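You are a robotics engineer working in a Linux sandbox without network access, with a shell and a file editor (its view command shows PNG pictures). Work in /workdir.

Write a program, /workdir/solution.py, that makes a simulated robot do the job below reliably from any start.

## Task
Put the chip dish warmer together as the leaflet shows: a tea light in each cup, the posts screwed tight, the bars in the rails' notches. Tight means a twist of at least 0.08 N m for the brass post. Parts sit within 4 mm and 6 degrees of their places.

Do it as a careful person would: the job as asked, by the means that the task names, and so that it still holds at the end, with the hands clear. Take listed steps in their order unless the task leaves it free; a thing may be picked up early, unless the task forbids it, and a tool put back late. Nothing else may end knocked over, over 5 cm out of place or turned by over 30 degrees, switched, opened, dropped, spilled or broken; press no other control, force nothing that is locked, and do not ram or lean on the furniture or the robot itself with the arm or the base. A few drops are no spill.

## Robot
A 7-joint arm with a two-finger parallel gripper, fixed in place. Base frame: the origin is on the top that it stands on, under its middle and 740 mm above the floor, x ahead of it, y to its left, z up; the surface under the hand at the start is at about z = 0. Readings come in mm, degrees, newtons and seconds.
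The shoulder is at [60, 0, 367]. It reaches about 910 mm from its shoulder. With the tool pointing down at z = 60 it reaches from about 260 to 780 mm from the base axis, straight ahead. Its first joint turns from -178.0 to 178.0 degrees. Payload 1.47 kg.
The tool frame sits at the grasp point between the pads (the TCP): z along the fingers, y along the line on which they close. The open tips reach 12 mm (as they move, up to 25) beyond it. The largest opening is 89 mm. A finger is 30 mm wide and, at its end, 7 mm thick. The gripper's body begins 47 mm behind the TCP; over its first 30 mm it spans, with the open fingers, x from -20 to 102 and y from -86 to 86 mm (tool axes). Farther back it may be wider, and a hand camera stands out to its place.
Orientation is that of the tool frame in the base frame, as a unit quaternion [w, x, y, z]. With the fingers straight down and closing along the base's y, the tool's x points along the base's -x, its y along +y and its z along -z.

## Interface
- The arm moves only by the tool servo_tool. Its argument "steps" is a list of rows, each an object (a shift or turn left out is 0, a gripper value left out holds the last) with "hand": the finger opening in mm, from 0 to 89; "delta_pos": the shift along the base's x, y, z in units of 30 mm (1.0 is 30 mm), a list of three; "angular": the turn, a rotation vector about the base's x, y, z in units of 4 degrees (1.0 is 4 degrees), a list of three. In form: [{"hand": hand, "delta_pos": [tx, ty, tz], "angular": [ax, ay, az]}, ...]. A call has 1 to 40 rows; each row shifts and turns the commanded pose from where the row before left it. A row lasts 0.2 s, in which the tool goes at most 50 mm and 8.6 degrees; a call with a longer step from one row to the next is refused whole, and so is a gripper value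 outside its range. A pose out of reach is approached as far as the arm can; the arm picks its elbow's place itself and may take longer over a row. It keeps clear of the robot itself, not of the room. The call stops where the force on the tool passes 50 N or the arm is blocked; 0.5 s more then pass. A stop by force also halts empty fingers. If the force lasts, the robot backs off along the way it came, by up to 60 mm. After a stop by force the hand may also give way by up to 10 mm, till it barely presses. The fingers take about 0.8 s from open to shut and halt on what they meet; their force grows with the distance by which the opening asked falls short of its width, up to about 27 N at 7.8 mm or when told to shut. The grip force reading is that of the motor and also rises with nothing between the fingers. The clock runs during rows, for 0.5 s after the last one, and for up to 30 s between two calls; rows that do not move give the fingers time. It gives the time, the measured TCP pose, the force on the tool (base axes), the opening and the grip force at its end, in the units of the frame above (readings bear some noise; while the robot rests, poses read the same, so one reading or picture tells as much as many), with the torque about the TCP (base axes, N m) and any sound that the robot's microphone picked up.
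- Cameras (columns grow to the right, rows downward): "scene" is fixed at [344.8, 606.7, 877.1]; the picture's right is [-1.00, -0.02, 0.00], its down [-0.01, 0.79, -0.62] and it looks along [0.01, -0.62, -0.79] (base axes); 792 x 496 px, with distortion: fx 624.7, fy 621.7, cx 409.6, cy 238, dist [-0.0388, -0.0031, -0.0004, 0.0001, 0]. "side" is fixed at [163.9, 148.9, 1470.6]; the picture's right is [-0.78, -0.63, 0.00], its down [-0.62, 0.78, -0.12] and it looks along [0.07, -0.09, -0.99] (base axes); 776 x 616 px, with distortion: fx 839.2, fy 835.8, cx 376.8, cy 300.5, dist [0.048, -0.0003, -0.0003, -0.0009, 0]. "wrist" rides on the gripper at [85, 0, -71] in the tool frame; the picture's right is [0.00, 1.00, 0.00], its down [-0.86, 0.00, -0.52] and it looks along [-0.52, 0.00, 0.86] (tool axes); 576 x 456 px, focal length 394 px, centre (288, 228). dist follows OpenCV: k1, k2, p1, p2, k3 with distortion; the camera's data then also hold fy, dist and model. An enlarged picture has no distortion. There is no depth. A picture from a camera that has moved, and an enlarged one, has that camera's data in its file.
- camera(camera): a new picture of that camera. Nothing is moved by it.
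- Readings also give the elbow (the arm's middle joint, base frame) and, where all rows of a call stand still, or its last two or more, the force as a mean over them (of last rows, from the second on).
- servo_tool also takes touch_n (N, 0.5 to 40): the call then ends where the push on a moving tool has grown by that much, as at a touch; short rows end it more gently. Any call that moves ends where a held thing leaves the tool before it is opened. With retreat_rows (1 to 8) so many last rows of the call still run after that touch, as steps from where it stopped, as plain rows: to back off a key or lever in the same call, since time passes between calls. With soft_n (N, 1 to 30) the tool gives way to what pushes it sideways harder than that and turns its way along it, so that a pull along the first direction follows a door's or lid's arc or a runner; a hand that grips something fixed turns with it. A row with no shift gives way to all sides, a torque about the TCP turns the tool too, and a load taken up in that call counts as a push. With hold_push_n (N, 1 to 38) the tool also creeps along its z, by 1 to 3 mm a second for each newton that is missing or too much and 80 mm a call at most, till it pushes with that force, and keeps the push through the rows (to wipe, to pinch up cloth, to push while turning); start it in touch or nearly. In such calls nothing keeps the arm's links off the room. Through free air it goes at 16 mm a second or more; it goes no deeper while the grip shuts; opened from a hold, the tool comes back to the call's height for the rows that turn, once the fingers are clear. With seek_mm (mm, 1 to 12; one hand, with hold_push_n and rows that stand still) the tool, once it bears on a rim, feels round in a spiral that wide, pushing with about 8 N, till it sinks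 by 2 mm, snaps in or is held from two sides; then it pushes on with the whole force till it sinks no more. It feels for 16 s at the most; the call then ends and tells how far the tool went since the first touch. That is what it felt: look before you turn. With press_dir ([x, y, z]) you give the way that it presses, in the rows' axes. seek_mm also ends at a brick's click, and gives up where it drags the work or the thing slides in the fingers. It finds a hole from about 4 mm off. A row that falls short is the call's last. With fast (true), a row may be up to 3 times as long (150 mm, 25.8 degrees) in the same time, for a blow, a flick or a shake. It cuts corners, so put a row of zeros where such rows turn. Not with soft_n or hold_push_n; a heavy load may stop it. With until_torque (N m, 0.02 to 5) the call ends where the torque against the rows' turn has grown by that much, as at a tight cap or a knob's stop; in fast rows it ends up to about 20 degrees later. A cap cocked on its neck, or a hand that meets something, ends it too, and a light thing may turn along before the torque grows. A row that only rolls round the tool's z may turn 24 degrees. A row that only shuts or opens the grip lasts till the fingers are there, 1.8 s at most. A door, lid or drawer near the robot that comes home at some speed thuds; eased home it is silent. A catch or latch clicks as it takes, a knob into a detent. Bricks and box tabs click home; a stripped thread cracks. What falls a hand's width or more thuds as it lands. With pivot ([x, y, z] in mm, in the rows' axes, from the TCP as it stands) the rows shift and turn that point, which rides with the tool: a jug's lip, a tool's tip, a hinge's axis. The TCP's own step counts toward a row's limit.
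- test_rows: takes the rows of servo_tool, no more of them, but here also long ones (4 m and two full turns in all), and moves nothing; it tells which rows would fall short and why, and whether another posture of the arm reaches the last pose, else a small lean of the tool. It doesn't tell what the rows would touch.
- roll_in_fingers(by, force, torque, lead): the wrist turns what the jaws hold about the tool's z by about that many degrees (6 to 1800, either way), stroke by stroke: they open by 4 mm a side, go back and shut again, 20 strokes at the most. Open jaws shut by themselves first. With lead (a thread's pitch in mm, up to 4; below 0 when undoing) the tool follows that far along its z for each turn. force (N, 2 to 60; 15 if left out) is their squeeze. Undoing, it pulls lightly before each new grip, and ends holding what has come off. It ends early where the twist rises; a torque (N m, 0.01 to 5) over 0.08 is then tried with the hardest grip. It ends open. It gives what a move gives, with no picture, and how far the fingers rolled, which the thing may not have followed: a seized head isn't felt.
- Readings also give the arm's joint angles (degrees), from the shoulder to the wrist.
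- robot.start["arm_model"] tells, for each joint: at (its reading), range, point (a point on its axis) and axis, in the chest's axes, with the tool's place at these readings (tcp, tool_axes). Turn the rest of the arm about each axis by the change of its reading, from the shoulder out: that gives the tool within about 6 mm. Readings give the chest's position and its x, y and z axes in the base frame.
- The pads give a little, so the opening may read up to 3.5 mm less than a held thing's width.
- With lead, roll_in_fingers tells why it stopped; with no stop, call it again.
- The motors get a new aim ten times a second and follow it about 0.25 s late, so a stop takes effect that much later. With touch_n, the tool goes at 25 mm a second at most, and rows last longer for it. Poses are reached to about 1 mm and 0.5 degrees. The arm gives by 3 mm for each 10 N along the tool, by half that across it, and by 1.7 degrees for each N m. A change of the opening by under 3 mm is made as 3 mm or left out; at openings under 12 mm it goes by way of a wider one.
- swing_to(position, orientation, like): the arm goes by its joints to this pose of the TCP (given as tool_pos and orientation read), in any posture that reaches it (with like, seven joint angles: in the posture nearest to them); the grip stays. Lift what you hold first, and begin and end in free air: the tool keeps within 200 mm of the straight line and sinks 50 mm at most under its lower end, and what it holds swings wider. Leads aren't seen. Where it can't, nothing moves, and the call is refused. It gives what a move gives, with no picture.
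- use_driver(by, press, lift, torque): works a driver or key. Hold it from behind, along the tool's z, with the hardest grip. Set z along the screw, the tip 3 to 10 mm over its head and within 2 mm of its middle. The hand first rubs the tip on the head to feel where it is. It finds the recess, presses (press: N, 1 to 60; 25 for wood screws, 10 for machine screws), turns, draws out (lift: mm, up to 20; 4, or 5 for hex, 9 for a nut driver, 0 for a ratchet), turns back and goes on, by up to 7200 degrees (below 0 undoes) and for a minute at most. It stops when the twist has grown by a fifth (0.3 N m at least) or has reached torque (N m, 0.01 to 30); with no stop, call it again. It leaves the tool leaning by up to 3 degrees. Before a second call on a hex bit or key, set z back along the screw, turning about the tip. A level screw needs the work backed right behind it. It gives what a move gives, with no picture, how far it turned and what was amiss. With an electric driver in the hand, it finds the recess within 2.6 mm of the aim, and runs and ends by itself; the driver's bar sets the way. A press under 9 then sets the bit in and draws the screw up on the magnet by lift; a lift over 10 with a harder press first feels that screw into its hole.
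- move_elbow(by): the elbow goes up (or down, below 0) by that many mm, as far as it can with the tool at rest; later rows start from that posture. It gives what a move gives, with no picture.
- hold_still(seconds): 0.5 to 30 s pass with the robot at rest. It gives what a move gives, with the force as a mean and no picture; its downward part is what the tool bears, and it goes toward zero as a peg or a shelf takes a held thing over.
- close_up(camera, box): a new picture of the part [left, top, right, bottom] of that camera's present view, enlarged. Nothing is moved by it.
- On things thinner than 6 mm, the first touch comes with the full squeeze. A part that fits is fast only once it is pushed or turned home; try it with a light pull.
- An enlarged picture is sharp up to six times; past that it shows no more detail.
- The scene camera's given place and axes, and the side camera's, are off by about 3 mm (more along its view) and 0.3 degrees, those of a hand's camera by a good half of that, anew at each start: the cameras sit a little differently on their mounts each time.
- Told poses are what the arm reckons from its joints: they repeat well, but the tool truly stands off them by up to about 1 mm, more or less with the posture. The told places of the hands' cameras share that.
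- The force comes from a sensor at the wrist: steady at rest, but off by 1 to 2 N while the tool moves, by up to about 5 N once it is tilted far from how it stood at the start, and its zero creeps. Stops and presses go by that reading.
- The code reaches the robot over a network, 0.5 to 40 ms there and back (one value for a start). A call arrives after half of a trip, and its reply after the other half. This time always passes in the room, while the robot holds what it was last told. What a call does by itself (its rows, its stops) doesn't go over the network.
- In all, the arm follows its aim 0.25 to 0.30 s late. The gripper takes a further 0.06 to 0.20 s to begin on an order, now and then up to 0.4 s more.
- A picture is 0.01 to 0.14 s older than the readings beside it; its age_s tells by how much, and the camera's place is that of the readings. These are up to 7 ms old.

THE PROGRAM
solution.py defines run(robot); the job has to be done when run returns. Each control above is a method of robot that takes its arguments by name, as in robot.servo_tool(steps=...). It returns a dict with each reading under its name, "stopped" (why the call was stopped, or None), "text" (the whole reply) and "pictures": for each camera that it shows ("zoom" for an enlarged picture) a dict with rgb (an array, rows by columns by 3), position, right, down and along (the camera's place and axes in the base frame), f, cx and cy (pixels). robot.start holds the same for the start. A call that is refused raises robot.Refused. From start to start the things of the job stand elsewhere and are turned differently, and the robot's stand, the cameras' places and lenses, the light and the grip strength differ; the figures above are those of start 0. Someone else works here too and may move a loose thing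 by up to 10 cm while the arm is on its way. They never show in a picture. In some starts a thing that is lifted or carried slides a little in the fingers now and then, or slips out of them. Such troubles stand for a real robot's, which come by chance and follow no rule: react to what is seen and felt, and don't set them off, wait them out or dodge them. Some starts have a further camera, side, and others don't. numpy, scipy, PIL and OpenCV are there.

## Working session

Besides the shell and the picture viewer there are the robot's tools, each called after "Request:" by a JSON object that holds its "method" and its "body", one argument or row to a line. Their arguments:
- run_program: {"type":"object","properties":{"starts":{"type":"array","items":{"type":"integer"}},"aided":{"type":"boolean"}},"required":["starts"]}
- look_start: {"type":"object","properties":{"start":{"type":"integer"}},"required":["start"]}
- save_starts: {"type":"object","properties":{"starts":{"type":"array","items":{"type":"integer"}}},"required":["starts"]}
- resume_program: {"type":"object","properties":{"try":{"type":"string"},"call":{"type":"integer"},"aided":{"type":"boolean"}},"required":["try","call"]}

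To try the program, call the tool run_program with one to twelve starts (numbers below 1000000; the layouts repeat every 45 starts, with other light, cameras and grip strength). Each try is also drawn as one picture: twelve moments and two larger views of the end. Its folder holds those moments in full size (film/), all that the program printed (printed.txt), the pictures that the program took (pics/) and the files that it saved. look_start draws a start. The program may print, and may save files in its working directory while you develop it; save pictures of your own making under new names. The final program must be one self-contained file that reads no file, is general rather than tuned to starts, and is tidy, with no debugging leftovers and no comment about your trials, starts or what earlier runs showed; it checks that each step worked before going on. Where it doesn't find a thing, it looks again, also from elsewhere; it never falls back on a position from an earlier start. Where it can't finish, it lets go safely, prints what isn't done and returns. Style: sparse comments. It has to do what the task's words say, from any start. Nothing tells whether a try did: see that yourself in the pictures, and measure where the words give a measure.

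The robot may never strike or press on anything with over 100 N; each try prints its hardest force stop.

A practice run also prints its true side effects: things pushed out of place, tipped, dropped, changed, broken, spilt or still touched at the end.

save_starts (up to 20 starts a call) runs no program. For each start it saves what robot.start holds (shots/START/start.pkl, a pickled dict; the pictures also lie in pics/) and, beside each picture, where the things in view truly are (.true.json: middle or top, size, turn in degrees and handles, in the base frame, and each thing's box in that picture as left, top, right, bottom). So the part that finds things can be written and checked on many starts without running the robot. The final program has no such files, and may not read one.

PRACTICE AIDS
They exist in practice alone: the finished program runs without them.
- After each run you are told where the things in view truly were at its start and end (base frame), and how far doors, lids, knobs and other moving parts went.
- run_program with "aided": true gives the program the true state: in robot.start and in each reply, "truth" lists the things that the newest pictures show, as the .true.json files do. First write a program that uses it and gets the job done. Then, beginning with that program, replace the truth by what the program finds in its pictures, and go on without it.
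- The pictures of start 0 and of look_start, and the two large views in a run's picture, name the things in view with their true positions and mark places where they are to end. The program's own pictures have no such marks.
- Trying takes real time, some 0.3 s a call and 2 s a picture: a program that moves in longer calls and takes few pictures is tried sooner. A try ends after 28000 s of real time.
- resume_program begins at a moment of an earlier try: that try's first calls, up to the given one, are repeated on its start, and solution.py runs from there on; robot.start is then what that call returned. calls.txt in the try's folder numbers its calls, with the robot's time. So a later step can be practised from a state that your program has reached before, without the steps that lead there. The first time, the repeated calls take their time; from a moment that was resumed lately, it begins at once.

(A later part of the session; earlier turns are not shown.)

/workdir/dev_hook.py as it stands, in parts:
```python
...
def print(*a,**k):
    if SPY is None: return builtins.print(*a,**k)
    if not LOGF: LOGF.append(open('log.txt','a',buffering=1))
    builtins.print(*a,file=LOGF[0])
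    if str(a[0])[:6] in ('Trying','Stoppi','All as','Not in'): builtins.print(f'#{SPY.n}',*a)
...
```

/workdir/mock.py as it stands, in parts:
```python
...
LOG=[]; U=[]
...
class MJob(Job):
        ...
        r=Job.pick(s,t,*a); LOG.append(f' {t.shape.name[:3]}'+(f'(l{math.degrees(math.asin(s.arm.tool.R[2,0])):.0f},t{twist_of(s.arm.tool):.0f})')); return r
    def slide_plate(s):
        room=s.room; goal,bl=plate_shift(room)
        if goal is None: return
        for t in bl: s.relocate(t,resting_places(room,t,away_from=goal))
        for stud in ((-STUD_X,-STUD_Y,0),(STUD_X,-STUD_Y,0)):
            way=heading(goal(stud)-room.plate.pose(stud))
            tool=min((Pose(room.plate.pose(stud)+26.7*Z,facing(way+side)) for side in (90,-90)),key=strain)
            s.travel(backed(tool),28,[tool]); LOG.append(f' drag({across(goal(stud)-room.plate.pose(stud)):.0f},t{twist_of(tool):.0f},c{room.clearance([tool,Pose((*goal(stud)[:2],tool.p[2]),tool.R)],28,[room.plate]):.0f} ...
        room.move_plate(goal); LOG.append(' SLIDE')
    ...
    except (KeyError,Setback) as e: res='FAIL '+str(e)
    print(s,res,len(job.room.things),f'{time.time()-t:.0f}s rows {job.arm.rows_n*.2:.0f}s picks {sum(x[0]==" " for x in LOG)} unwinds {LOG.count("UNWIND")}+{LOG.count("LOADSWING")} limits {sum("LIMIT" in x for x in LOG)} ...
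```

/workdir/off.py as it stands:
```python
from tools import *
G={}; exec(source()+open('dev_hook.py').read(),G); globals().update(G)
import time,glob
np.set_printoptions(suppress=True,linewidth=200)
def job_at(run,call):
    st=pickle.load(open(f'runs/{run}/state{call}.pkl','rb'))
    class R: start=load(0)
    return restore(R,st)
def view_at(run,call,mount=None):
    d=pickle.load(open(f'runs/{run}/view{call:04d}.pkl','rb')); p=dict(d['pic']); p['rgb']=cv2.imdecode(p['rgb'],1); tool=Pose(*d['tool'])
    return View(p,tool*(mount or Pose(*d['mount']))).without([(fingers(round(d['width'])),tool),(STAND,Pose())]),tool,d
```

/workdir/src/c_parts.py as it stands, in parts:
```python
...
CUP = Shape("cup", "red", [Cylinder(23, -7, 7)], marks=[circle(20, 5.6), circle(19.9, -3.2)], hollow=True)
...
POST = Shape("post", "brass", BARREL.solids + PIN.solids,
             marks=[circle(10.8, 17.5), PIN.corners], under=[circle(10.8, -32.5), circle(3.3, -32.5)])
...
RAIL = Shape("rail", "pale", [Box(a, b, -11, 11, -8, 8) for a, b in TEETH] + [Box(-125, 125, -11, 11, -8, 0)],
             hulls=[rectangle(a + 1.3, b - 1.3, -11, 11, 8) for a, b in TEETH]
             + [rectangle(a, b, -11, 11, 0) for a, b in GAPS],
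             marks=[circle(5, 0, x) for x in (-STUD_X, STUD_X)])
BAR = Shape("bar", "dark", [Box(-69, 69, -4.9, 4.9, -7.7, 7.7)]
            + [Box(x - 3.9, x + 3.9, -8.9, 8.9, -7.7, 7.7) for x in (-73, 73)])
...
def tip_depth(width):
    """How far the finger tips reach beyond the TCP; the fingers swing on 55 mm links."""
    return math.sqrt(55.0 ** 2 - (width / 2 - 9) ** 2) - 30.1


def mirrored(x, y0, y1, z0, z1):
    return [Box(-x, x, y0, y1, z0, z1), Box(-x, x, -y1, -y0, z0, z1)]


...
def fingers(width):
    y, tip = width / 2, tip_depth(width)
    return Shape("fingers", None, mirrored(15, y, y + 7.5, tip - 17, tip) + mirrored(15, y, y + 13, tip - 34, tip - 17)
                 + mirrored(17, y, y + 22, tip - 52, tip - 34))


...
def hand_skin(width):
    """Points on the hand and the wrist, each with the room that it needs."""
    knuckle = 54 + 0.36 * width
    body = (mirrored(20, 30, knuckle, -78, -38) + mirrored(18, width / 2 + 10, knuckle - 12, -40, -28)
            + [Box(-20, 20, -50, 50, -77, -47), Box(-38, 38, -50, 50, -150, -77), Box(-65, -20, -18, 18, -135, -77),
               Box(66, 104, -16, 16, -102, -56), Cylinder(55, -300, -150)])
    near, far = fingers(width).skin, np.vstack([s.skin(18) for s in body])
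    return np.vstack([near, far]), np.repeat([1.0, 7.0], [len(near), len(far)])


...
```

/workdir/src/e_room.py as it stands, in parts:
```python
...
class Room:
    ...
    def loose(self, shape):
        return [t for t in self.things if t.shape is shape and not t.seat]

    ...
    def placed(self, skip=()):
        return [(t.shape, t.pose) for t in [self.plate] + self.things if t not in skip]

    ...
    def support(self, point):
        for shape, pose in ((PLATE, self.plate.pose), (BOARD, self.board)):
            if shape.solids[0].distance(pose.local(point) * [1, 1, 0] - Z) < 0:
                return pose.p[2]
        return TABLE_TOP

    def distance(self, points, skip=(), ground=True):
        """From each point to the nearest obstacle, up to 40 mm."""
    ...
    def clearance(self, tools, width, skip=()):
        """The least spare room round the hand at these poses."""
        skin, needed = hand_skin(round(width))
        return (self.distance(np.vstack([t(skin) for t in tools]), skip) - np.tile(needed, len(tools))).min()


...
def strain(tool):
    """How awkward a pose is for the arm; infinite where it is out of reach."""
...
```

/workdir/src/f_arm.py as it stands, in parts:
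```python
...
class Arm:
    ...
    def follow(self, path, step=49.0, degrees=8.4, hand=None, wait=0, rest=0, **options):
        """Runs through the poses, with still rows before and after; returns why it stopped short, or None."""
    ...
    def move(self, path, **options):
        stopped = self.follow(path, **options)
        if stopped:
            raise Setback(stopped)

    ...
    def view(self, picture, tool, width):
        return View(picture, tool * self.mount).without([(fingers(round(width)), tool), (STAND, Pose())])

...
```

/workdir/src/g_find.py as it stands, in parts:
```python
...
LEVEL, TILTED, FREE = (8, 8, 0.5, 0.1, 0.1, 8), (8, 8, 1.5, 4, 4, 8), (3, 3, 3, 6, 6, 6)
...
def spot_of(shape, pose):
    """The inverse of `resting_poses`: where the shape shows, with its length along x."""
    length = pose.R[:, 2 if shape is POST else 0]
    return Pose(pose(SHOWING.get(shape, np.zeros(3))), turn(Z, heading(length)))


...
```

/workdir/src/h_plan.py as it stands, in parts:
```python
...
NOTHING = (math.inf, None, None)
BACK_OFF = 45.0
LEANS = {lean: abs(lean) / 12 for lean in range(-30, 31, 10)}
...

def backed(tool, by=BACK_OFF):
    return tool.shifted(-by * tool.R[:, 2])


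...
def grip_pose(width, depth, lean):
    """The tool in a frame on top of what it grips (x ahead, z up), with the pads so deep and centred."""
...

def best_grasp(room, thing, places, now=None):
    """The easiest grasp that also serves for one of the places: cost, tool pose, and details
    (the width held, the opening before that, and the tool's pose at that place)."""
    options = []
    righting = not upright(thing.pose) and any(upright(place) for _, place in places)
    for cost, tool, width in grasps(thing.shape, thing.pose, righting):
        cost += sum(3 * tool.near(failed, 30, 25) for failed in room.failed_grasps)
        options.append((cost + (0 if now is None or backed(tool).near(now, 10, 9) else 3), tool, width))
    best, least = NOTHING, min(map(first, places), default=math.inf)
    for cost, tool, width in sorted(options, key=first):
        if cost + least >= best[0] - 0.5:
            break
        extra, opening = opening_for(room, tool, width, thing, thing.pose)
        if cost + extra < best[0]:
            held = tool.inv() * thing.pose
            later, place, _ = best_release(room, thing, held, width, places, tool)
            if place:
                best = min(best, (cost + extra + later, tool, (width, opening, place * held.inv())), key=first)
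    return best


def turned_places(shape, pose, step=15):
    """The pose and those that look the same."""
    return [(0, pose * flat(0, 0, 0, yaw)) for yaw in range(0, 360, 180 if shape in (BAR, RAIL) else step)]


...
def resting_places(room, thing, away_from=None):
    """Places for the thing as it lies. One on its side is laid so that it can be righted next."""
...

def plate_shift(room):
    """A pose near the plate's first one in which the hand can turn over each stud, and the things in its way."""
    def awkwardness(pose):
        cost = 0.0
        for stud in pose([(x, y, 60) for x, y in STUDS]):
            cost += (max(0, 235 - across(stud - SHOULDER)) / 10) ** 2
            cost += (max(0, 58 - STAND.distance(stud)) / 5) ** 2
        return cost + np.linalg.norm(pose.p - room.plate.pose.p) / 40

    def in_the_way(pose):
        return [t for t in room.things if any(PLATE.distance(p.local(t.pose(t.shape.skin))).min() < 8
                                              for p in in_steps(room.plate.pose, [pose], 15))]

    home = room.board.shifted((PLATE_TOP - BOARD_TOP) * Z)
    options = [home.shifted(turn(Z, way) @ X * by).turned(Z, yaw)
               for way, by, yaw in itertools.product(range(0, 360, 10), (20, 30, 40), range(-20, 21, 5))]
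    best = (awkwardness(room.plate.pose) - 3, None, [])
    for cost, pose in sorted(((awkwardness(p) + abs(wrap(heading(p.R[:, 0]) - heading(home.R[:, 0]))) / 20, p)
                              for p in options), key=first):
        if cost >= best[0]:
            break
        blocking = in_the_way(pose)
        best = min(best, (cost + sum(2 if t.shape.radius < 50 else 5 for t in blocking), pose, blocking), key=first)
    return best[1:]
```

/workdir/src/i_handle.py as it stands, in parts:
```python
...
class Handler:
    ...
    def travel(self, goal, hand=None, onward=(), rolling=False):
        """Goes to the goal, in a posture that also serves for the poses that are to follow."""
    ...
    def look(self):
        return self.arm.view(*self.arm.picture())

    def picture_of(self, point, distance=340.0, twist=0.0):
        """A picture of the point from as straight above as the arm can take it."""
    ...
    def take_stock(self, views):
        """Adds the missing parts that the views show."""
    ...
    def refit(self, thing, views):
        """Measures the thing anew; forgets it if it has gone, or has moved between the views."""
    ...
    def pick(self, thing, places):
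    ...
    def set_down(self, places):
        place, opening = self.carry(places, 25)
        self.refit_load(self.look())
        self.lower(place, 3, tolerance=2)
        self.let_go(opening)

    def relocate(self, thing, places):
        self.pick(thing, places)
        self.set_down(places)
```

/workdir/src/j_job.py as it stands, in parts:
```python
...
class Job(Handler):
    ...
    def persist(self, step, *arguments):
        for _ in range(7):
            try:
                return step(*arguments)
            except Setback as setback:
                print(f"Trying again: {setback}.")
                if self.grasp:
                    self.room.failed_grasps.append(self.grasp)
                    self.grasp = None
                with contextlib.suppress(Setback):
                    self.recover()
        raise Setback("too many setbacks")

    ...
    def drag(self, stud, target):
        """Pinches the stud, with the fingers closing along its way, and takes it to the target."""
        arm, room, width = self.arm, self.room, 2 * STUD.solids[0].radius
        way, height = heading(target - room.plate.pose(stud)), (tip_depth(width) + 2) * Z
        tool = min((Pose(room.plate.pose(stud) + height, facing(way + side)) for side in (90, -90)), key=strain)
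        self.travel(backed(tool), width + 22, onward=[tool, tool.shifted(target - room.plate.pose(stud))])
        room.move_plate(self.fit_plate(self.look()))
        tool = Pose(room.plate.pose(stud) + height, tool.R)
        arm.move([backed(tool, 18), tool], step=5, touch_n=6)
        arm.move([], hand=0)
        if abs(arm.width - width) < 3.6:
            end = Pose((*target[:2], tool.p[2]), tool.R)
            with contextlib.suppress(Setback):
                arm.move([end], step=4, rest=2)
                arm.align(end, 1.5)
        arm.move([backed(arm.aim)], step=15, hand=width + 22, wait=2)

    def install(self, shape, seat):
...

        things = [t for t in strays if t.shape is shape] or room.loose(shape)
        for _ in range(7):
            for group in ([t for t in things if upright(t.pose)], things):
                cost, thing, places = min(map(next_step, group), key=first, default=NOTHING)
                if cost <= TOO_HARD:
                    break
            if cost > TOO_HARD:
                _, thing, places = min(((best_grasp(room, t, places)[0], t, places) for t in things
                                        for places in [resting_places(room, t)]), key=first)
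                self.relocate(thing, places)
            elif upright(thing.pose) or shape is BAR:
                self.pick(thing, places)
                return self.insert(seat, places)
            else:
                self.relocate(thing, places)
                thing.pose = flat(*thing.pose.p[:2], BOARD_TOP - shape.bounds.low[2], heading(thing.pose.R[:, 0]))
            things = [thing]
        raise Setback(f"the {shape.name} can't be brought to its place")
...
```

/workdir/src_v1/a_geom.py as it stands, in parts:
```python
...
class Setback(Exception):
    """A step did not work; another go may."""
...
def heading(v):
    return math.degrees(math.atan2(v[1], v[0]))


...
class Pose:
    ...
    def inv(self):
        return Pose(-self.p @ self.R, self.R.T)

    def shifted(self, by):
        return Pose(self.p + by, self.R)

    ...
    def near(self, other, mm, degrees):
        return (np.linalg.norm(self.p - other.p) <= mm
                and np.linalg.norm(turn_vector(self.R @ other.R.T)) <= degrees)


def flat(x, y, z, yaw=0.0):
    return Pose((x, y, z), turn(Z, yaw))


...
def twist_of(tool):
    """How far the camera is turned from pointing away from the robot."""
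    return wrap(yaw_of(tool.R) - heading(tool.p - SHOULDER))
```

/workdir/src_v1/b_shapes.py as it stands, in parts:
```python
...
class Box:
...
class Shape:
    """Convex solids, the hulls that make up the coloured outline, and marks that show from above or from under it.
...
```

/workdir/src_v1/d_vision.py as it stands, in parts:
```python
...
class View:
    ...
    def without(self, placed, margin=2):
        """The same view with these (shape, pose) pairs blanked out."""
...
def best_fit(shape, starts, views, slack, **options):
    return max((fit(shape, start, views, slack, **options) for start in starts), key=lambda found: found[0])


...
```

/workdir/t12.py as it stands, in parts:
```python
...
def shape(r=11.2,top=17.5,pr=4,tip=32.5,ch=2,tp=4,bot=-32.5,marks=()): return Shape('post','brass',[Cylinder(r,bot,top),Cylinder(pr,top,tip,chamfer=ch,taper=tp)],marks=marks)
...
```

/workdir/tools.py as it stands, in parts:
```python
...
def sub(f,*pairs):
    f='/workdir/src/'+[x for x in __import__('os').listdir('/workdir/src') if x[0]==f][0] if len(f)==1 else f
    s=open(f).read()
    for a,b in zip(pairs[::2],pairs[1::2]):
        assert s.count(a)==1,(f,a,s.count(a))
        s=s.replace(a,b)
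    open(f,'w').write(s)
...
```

View /workdir/v/a.png

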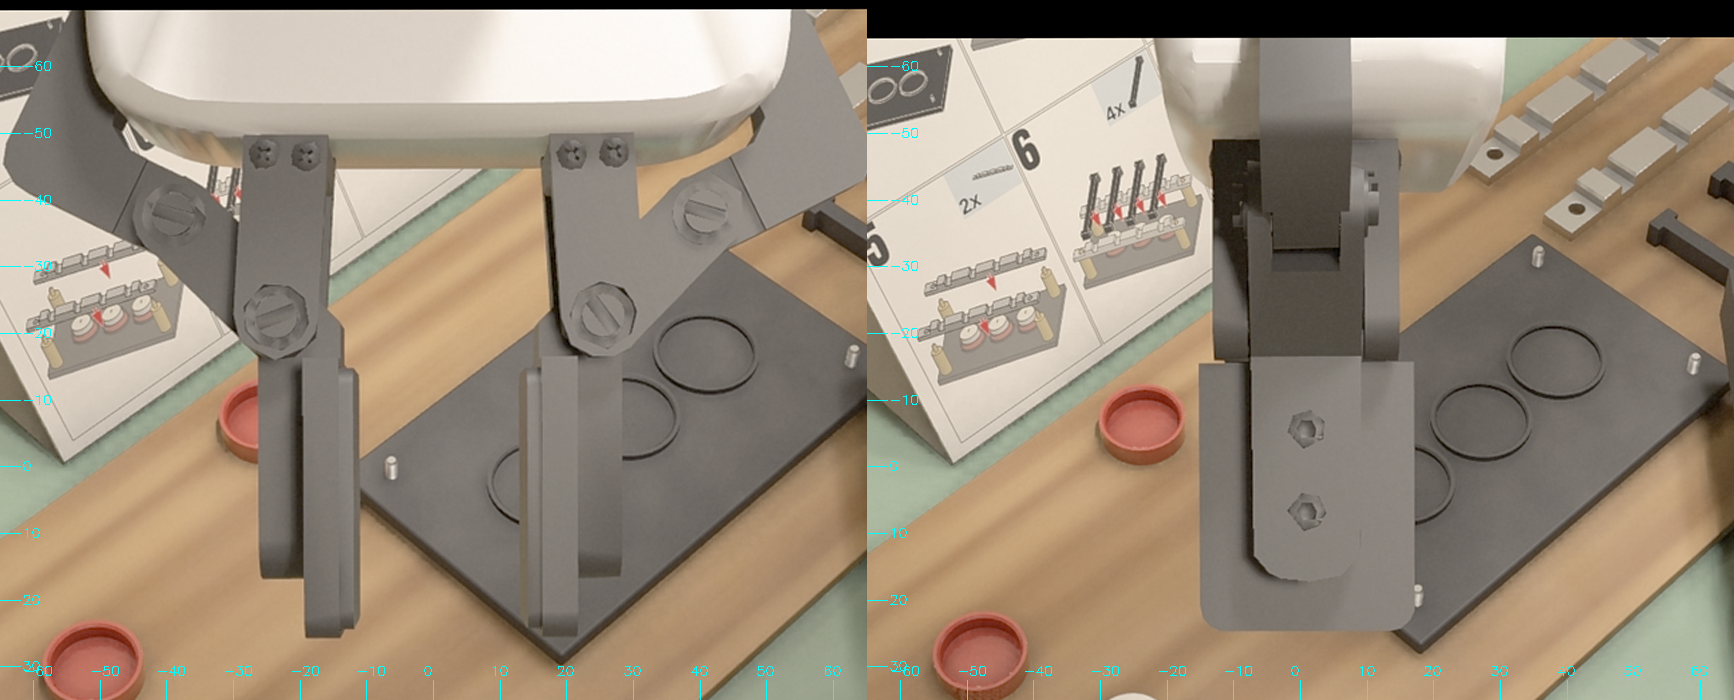

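```bash
cd /workdir
python3 - <<'E'
from tools import *
sub('c','''    y, tip = width / 2, tip_depth(width)
    return Shape("fingers", None, mirrored(15, y, y + 7.5, tip - 17, tip) + mirrored(15, y, y + 13, tip - 34, tip - 17)
                 + mirrored(17, y, y + 22, tip - 52, tip - 34))
''','''    """Each has a blade, a rib behind that, and a pivot."""
    y, tip = width / 2, tip_depth(width)
    return Shape("fingers", None, mirrored(15.5, y, y + 8, tip - 41, tip) + mirrored(8, y + 8, y + 14.5, tip - 41, tip - 7)
                 + mirrored(15, y + 3, y + 23, tip - 54, tip - 41))
''',
'''mirrored(20, 30, knuckle, -78, -38) + mirrored(18, width / 2 + 10, knuckle - 12, -40, -28)''',
'''mirrored(14, 30, knuckle, -78, -38) + mirrored(12, width / 2 + 10, knuckle - 12, -40, -28)''',
'Box(-20, 20, -50, 50, -77, -47)','Box(-24, 24, -50, 50, -77, -47)')
sub('h','''def turned_places(''','''def best_slide(room, thing, places):
    """How a thing that can't be gripped is best slid, with the fingertips on its top: cost, tool pose and shift."""
    pose, width, best = thing.pose, tips_apart(thing.shape), NOTHING
    points, spot = pose(thing.shape.skin), spot_of(thing.shape, pose)
    top = points[np.linalg.norm((points - spot.p)[:, :2], axis=1) < 25, 2].max()
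    for way in range(0, 360, 30):
        frame = flat(*spot.p[:2], top, heading(spot.R[:, 0]) + way)
        shift = frame.R @ X * SLIDE
        gaps = [room.distance(points + k * shift + 2.5 * Z, [thing], ground=False).min() for k in (0, 0.3, 0.7)]
        if min(gaps) < min(gaps[0] - 1, 3) or room.support(pose.p + shift) != room.support(pose.p):
            continue
        thing.pose = pose.shifted(0.7 * shift)
        later = min(best_grasp(room, thing, places)[0], 30) + (25 - min(gaps[-1], 25)) / 3
        thing.pose = pose
        for yaw, lean in itertools.product(range(0, 360, 90), (0, -15, -30, 15)):
            tool = frame * flat(-4, 0, 0, yaw) * grip_pose(width, 0.5, lean)
            cost = later + strain(tool) + abs(lean) / 10 + yaw % 180 / 45 + doubt(room, tool)
            if cost < best[0] and room.clearance([backed(tool, 3), backed(tool, 3).shifted(shift)], width, [thing]) > 0:
                best = (cost, tool, shift)
    return best


def turned_places(''',
'''        cost += sum(3 * tool.near(failed, 30, 25) for failed in room.failed_grasps)
        options.append((cost + (0''','''        options.append((cost + doubt(room, tool) + (0''',
'''def best_grasp(''','''def doubt(room, tool):
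    return sum(4 * tool.near(failed, 30, 25) for failed in room.failed_grasps)


def best_grasp(''',
'''def backed(''','''def tips_apart(shape):
    """The opening with which the fingertips bear on the thing's top."""
    return 34 if shape is CUP else 0


def backed(''',
'BACK_OFF = 45.0','BACK_OFF, SLIDE = 45.0, 30.0')
sub('i','''    def relocate(self, thing, places):
        self.pick''','''    def slide(self, thing, tool, shift):
        """Presses on the thing's top and draws it along; it follows by most of the way."""
        arm, held = self.arm, thing.pose.inv() * tool
        self.grasp = tool
        self.travel(backed(tool), tips_apart(thing.shape), onward=[tool, tool.shifted(shift)])
        arm.follow([backed(tool, 8), backed(tool, -4)], step=4, touch_n=3)
        if arm.tool.near(tool, 5, 5):
            arm.follow([arm.aim.shifted(shift)], step=3, wait=2, hold_push_n=7)
        arm.move([backed(arm.tool)], step=15)
        self.room.things.remove(thing)
        self.take_stock([arm.view(*self.picture_of(thing.pose.p + shift, 260))])

    def relocate(self, thing, places):
        self.pick''')
E
```

```text
(no output)
```

```bash
cd /workdir && python3 - <<'E'
from tools import *
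s=open('src/i_handle.py').read()
a=s.index('    def slide(self'); 
s=s[:a]+'''    def slide(self, thing, places):
        """Presses on the thing's top and draws it along; it follows by a part of the way."""
        arm, before = self.arm, thing.pose.p
        _, tool, shift = best_slide(self.room, thing, places)
        if tool is None:
            raise Setback(f"no way to move the {thing.shape.name}")
        self.grasp = tool
        self.travel(backed(tool), tips_apart(thing.shape), onward=[tool, tool.shifted(shift)])
        self.refit(thing, [self.look()])
        tool = tool.shifted(thing.pose.p - before)
        arm.follow([backed(tool, 8), backed(tool, -4)], step=4, touch_n=3)
        arm.follow([arm.aim.shifted(shift)], step=3, wait=2, hold_push_n=7)
        arm.aim = arm.tool
        arm.move([backed(arm.aim)], step=15, rest=1)
        view = self.look().without(self.room.placed([thing, self.room.plate]))
        thing.pose = best_fit(thing.shape, [thing.pose.shifted(k / 5 * shift) for k in range(6)], [view], TILTED)[1]

    def relocate(self, thing, places):
        for _ in range(3):
            if best_grasp(self.room, thing, places)[1]:
                break
            self.slide(thing, places)
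        self.pick(thing, places)
        self.set_down(places)
'''
open('src/i_handle.py','w').write(s)
sub('h','''def plate_shift(''','''def way_out(room, thing):
    """What it costs to bring the thing into the open, the thing, and the places for it."""
    places = resting_places(room, thing)
    cost = best_grasp(room, thing, places)[0]
    return cost if cost < math.inf else 30 + best_slide(room, thing, places)[0], thing, places


def plate_shift(''')
sub('j','''                _, thing, places = min(((best_grasp(room, t, places)[0], t, places) for t in things
                                        for places in [resting_places(room, t)]), key=first)
''','''                _, thing, places = min((way_out(room, t) for t in things), key=first)
''','''        for _ in range(7):
            try:''','''        for _ in range(10):
            try:''',
'''arm.move([end], step=4, rest=2)''','''arm.move([end], step=4, rest=2, touch_n=32)''')
sub('mock.py','''    def slide_plate(s):''','''    def slide(s,t,places):
        c,tool,shift=best_slide(s.room,t,places); LOG.append(f' NUDGE({t.shape.name},{c:.0f})')
        if tool is None: raise KeyError('noslide')
        s.travel(backed(tool),0,[tool]); t.pose=t.pose.shifted(.6*shift)
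    def slide_plate(s):''','''limits {sum(''','''nudges {sum("NUDGE" in x for x in LOG)} limits {sum(''')
E
cat > t31.py <<'E'
from off import *
for run,st,sh in (('046_start63',332,RAIL),('046_start98',373,BAR),('046_start58',310,RAIL),('042_start75',273,POST)):
    job=job_at(run,st); room=job.room
    for t in room.loose(sh):
        t0=time.time(); c,_,pl=way_out(room,t); s=best_slide(room,t,pl)
        print(run,t.pose.p.round(),round(c,1),round(s[0],1),s[1] and (s[1].p.round(),round(twist_of(s[1])),s[2].round()),round(time.time()-t0,1))
E
python3 t31.py; (timeout 560 python3 mock.py $(seq 0 22) > m1.txt &  timeout 560 python3 mock.py $(seq 23 44) > m2.txt; wait); cat m1.txt m2.txt | cut -c1-100
```

```text
046_start63 [ 187. -355.   18.] 35.8 5.8 (array([ 184., -352.,   50.]), 26, array([ 21., -21.,   0.])) 2.4
046_start63 [ 152. -344.   18.] 37.2 7.2 (array([ 155., -347.,   50.]), 31, array([-22.,  21.,   0.])) 2.8
046_start98 [ 201. -200.    9.] 17.4 7.3 (array([ 199., -196.,   38.]), -2, array([ 17., -25.,   0.])) 4.4
046_start98 [205.  35.  19.] 44.1 14.1 (array([202.,  32.,  54.]), -43, array([15., 26.,  0.])) 1.2
046_start98 [235.   7.  18.] 38.6 8.6 (array([233.,  11.,  53.]), -64, array([ 15., -26.,   0.])) 1.5
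046_start58 [ 167. -380.   18.] 35.6 5.6 (array([ 166., -376.,   50.]), -1, array([  8., -29.,   0.])) 1.3
046_start58 [ 136. -360.   18.] 35.5 5.5 (array([ 137., -364.,   49.]), 3, array([-8., 29.,  0.])) 1.3
042_start75 [292. 141.  11.] 14.1 4.9 (array([299., 145.,  45.]), -66, array([-25.,  17.,   0.])) 2.9
0 ok 16 19s rows 294s picks 25 unwinds 8+0 nudges 0 limits 0 U [1.2 3.5 5.1] ['E56', 'E53', 'E60', '
1 ok 16 21s rows 295s picks 25 unwinds 9+0 nudges 0 limits 0 U [2.6 3.5 5. ] ['E78', 'E52', 'E59', '
2 ok 16 18s rows 281s picks 23 unwinds 13+0 nudges 0 limits 0 U [0.4 1.8 3.4] ['E56', 'E54', 'E51', 
3 ok 16 19s rows 270s picks 23 unwinds 6+0 nudges 0 limits 0 U [1.  1.2 2.2] ['E52', 'E54', 'E66', '
4 ok 16 19s rows 292s picks 24 unwinds 8+0 nudges 0 limits 0 U [1.2 1.4 2.1] ['E58', 'E53', 'E54', '
5 ok 16 15s rows 254s picks 22 unwinds 7+0 nudges 0 limits 0 U [0.8 0.9 1.6] ['E60', 'E57', 'E55', '
6 ok 16 16s rows 286s picks 24 unwinds 10+0 nudges 0 limits 0 U [0.3 0.4 1.7] ['E56', 'E52', 'E66', 
7 ok 16 18s rows 281s picks 24 unwinds 8+0 nudges 0 limits 0 U [1.  1.1 3.5] ['E40', 'E53', 'E51', '
8 ok 16 18s rows 291s picks 23 unwinds 11+0 nudges 0 limits 0 U [4.9 5.8 7. ] ['E63', 'E61', 'E44', 
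9 ok 16 16s rows 283s picks 24 unwinds 7+0 nudges 0 limits 0 U [0.7 1.1 1.3] ['E53', 'E54', 'E56', '
10 ok 16 20s rows 303s picks 25 unwinds 9+0 nudges 0 limits 0 U [0.8 1.3 1.3] ['E38', 'E54', 'E70', 
11 ok 16 15s rows 281s picks 23 unwinds 11+1 nudges 0 limits 0 U [ 0.8  0.9 10.6] ['E56', 'E53', 'E5
12 ok 16 19s rows 295s picks 24 unwinds 9+0 nudges 0 limits 0 U [0.4 0.4 0.9] ['E57', 'E54', 'E51', 
13 ok 16 21s rows 287s picks 24 unwinds 8+0 nudges 0 limits 0 U [1.  1.1 1.3] ['E58', 'E53', 'E53', 
14 ok 16 14s rows 272s picks 23 unwinds 11+0 nudges 0 limits 0 U [1.8 5.6 7.5] ['E76', 'E54', 'E52',
15 ok 16 17s rows 310s picks 26 unwinds 8+0 nudges 0 limits 0 U [1.1 1.5 2.9] ['E55', 'E53', 'E54', 
16 ok 16 18s rows 266s picks 22 unwinds 10+0 nudges 0 limits 0 U [0.5 1.5 1.6] ['E63', 'E51', 'E40',
17 ok 16 17s rows 275s picks 23 unwinds 8+0 nudges 0 limits 0 U [1.1 1.1 1.1] ['E60', 'E54', 'E57', 
18 ok 16 17s rows 295s picks 25 unwinds 7+0 nudges 0 limits 0 U [ 1.3  2.2 10.3] ['E58', 'E53', 'E51
19 ok 16 20s rows 288s picks 24 unwinds 9+0 nudges 0 limits 0 U [0.5 0.7 0.9] ['E38', 'E54', 'E68', 
20 ok 16 23s rows 307s picks 25 unwinds 6+1 nudges 0 limits 0 U [4.8 5.1 5.8] ['E48', 'E39', 'E50', 
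21 ok 16 17s rows 257s picks 22 unwinds 8+0 nudges 0 limits 0 U [0.4 0.5 0.9] ['E43', 'E54', 'E56', 
22 ok 16 20s rows 288s picks 24 unwinds 13+0 nudges 0 limits 0 U [0.9 1.7 1.7] ['E50', 'E54', 'E56',
23 ok 16 23s rows 308s picks 28 unwinds 8+1 nudges 0 limits 4 U [ 2.4  4.7 18.9] ['E58', 'E71', 'E43
24 ok 16 15s rows 266s picks 23 unwinds 7+0 nudges 0 limits 0 U [0.7 0.9 1.3] ['E44', 'E53', 'E56', 
25 ok 16 17s rows 286s picks 22 unwinds 11+0 nudges 0 limits 1 U [0.6 1.  2. ] ['E60', 'E62', 'E52',
26 ok 16 16s rows 291s picks 25 unwinds 7+0 nudges 0 limits 0 U [1.6 1.9 3.2] ['E56', 'E54', 'E65', 
27 ok 16 18s rows 293s picks 25 unwinds 6+0 nudges 0 limits 0 U [1.  1.4 2.8] ['E67', 'E54', 'E56', 
28 ok 16 23s rows 302s picks 25 unwinds 9+0 nudges 0 limits 0 U [0.5 0.5 1.2] ['E56', 'E54', 'E61', 
29 ok 16 14s rows 268s picks 23 unwinds 7+0 nudges 0 limits 0 U [1.2 2.2 2.8] ['E72', 'E52', 'E65', 
30 ok 16 18s rows 287s picks 24 unwinds 9+0 nudges 0 limits 0 U [0.4 1.  2.1] ['E69', 'E54', 'E45', 
31 ok 16 17s rows 290s picks 24 unwinds 9+0 nudges 0 limits 0 U [1.2 2.2 3.5] ['E56', 'E53', 'E42', 
32 ok 16 18s rows 286s picks 24 unwinds 8+0 nudges 0 limits 0 U [1.1 1.5 2.4] ['E47', 'E56', 'E42', 
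33 ok 16 23s rows 279s picks 23 unwinds 8+0 nudges 0 limits 0 U [0.2 0.4 1.1] ['E75', 'E54', 'E71', 
34 ok 16 17s rows 278s picks 23 unwinds 11+0 nudges 0 limits 0 U [1.2 4.5 6.3] ['E56', 'E54', 'E66',
35 ok 16 18s rows 276s picks 23 unwinds 9+0 nudges 0 limits 0 U [1.  1.5 1.8] ['E45', 'E53', 'E70', 
36 ok 16 17s rows 294s picks 25 unwinds 8+0 nudges 0 limits 0 U [0.6 3.3 4.8] ['E77', 'E52', 'E52', 
37 ok 16 20s rows 307s picks 25 unwinds 10+0 nudges 0 limits 0 U [0.4 1.9 2.7] ['E53', 'E47', 'E60',
38 ok 16 23s rows 307s picks 25 unwinds 11+0 nudges 0 limits 0 U [0.1 0.2 0.3] ['E54', 'E51', 'E51',
39 ok 16 20s rows 291s picks 25 unwinds 5+0 nudges 0 limits 0 U [0.9 1.5 1.6] ['E57', 'E54', 'E43', 
40 ok 16 16s rows 272s picks 23 unwinds 9+0 nudges 0 limits 0 U [0.4 0.9 1.1] ['E61', 'E53', 'E49', 
41 ok 16 19s rows 272s picks 23 unwinds 7+0 nudges 0 limits 0 U [0.9 1.4 1.9] ['E46', 'E54', 'E51', 
42 ok 16 21s rows 291s picks 24 unwinds 12+0 nudges 0 limits 0 U [0.4 0.7 1.5] ['E56', 'E54', 'E52',
43 ok 16 19s rows 296s picks 25 unwinds 7+0 nudges 0 limits 0 U [2.3 4.1 5.8] ['E56', 'E53', 'E64', 
44 ok 16 19s rows 286s picks 24 unwinds 6+0 nudges 0 limits 0 U [0.7 0.8 1. ] ['E59', 'E40', 'E56', 
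```

```bash
cd /workdir && ls && wc -l src/*.py && cat tools.py
```

```text
__pycache__
base_exp.py
dev_a.py
dev_b.py
dev_c.py
dev_d.py
dev_e.py
dev_f.py
dev_g.py
dev_h.py
dev_hook.py
dev_survey.py
m1.txt
m2.txt
mock.py
off.py
p0.txt
p1.txt
pics
plates.pkl
res.py
runs
shots
solution.py
src
src_v1
start0
t1.py
t10.py
t11.py
t12.py
t13.py
t14.py
t15.py
t16.py
t17.py
t2.py
t20.py
t21.py
t22.py
t23.py
t24.py
t25.py
t26.py
t27.py
t28.py
t29.py
t3.py
t30.py
t31.py
t4.py
t5.py
t6.py
t7.py
t8.py
t8b.py
t9.py
tools.py
v
  113 src/a_geom.py
   64 src/b_shapes.py
   74 src/c_parts.py
  242 src/d_vision.py
  103 src/e_room.py
  168 src/f_arm.py
  122 src/g_find.py
  239 src/h_plan.py
  267 src/i_handle.py
  286 src/j_job.py
 1678 total
import pickle, json, numpy as np, cv2
def load(s): return pickle.load(open(f'/workdir/shots/{s}/start.pkl','rb'))
def sheet(ims, cols, path, size=None):
    if size: ims=[cv2.resize(i,size,interpolation=cv2.INTER_AREA) for i in ims]
    h=max(i.shape[0] for i in ims); w=max(i.shape[1] for i in ims)
    rows=(len(ims)+cols-1)//cols
    out=np.zeros((rows*h,cols*w,3),np.uint8)
    for k,i in enumerate(ims):
        out[k//cols*h:k//cols*h+i.shape[0],k%cols*w:k%cols*w+i.shape[1]]=i
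    cv2.imwrite(path,out[:,:,::-1])
def truth(s):
    T={}
    for c in ('scene','side','wrist'):
        for t in json.load(open(f'/workdir/shots/{s}/pics/000_{c}.true.json'))['things']:
            T[(t['name'],tuple(t['centre']))]=t
    return list(T.values())
def proj(p,P):
    d=np.asarray(P,float)-p['position']; z=d@p['along']; x=d@p['right']/z; y=d@p['down']/z
    if 'dist' in p:
        k1,k2,p1,p2,k3=p['dist']; r=x*x+y*y; g=1+r*(k1+r*(k2+r*k3))
        x,y=x*g+2*p1*x*y+p2*(r+2*x*x), y*g+p1*(r+2*y*y)+2*p2*x*y
    return np.stack([p['f']*x+p['cx'],p.get('fy',p['f'])*y+p['cy']],-1)
def ortho(p,x0,x1,y0,y1,z,res):
    X,Y=np.meshgrid(np.arange(x0,x1,res),np.arange(y1,y0,-res))
    uv=proj(p,np.stack([X,Y,X*0+z],-1)).astype(np.float32)
    return cv2.remap(p['rgb'],uv[...,0],uv[...,1],cv2.INTER_LINEAR)
def loadpic(f):
    p={k:(np.array(v) if isinstance(v,list) else v) for k,v in json.load(open(f[:-4]+'.json')).items()}
    p['rgb']=cv2.imread(f)[:,:,::-1].copy(); return p
def ortho2(p,o,yaw,u0,u1,v0,v1,z,res,grid=10):
    U,V=np.meshgrid(np.arange(u0,u1,res),np.arange(v1,v0,-res)); c,s=np.cos(np.radians(yaw)),np.sin(np.radians(yaw))
    uv=proj(p,np.stack([o[0]+c*U-s*V,o[1]+s*U+c*V,U*0+z],-1)).astype(np.float32)
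    im=cv2.remap(p['rgb'],uv[...,0],uv[...,1],cv2.INTER_LINEAR)
    if grid:
        for u in range(int(np.ceil(u0/grid))*grid,int(u1),grid):
            x=int(round((u-u0)/res)); cv2.line(im,(x,0),(x,8),(0,255,255),1)
            if u%(grid*2)==0: cv2.putText(im,str(u),(x-8,20),0,.35,(0,255,255),1)
        for v in range(int(np.ceil(v0/grid))*grid,int(v1),grid):
            y=int(round((v1-v)/res)); cv2.line(im,(0,y),(8,y),(0,255,255),1)
            if v%(grid*2)==0: cv2.putText(im,str(v),(10,y+4),0,.35,(0,255,255),1)
    return im
def ray(p,u,v):
    d=p['along']+p['right']*(u-p['cx'])/p['f']+p['down']*(v-p['cy'])/p.get('fy',p['f']); return d/np.linalg.norm(d)
def tri(obs):
    A=np.zeros((3,3));b=np.zeros(3)
    for p,u,v in obs:
        d=ray(p,u,v); M=np.eye(3)-np.outer(d,d); A+=M; b+=M@p['position']
    return np.linalg.solve(A,b)
def onz(p,u,v,z):
    d=ray(p,u,v); return p['position']+d*(z-p['position'][2])/d[2]
def source(*names):
    import glob
    return ''.join(open(f).read() for f in sorted(glob.glob('/workdir/src/*.py')) if not names or f.split('/')[-1][0] in names)
def draw(G,im,view,shape,pose,col=(0,255,255),k=2,step=1.5):
    sp,n,o=G['outline'](shape,pose,view)
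    for u,v in view.project(sp): cv2.circle(im,(int(((u+.5)*k-.5)*8),int(((v+.5)*k-.5)*8)),4,col,-1,cv2.LINE_AA,3)
def big(p,k=2,g=.7): return cv2.resize((255*(p['rgb']/255.)**g).astype(np.uint8),None,fx=k,fy=k,interpolation=cv2.INTER_CUBIC)
def build(*extra):
    open('/workdir/solution.py','w').write(source()+''.join(open('/workdir/'+e).read() for e in extra))
def sub(f,*pairs):
    f='/workdir/src/'+[x for x in __import__('os').listdir('/workdir/src') if x[0]==f][0] if len(f)==1 else f
    s=open(f).read()
    for a,b in zip(pairs[::2],pairs[1::2]):
        assert s.count(a)==1,(f,a,s.count(a))
        s=s.replace(a,b)
    open(f,'w').write(s)
def resume(run,call,*extra):
    st=pickle.load(open(f'/workdir/runs/{run}/state{call}.pkl','rb'))
    open('/workdir/solution.py','w').write(source()+f'\nSTATE={st!r}\nCALL0={call}\n'+''.join(open('/workdir/'+e).read() for e in ('dev_hook.py',)+extra))
def shots(run,pick=None,cols=4,size=(480,380)):
    import glob
    fs=sorted(glob.glob(f'/workdir/runs/{run}/o[0-9]*.jpg'))
    if pick: fs=[f for f in fs if pick(int(f.split('/')[-1][1:5]))]
    sheet([cv2.imread(f)[:,:,::-1] for f in fs],cols,'/workdir/v/a.png',size); return len(fs)
```

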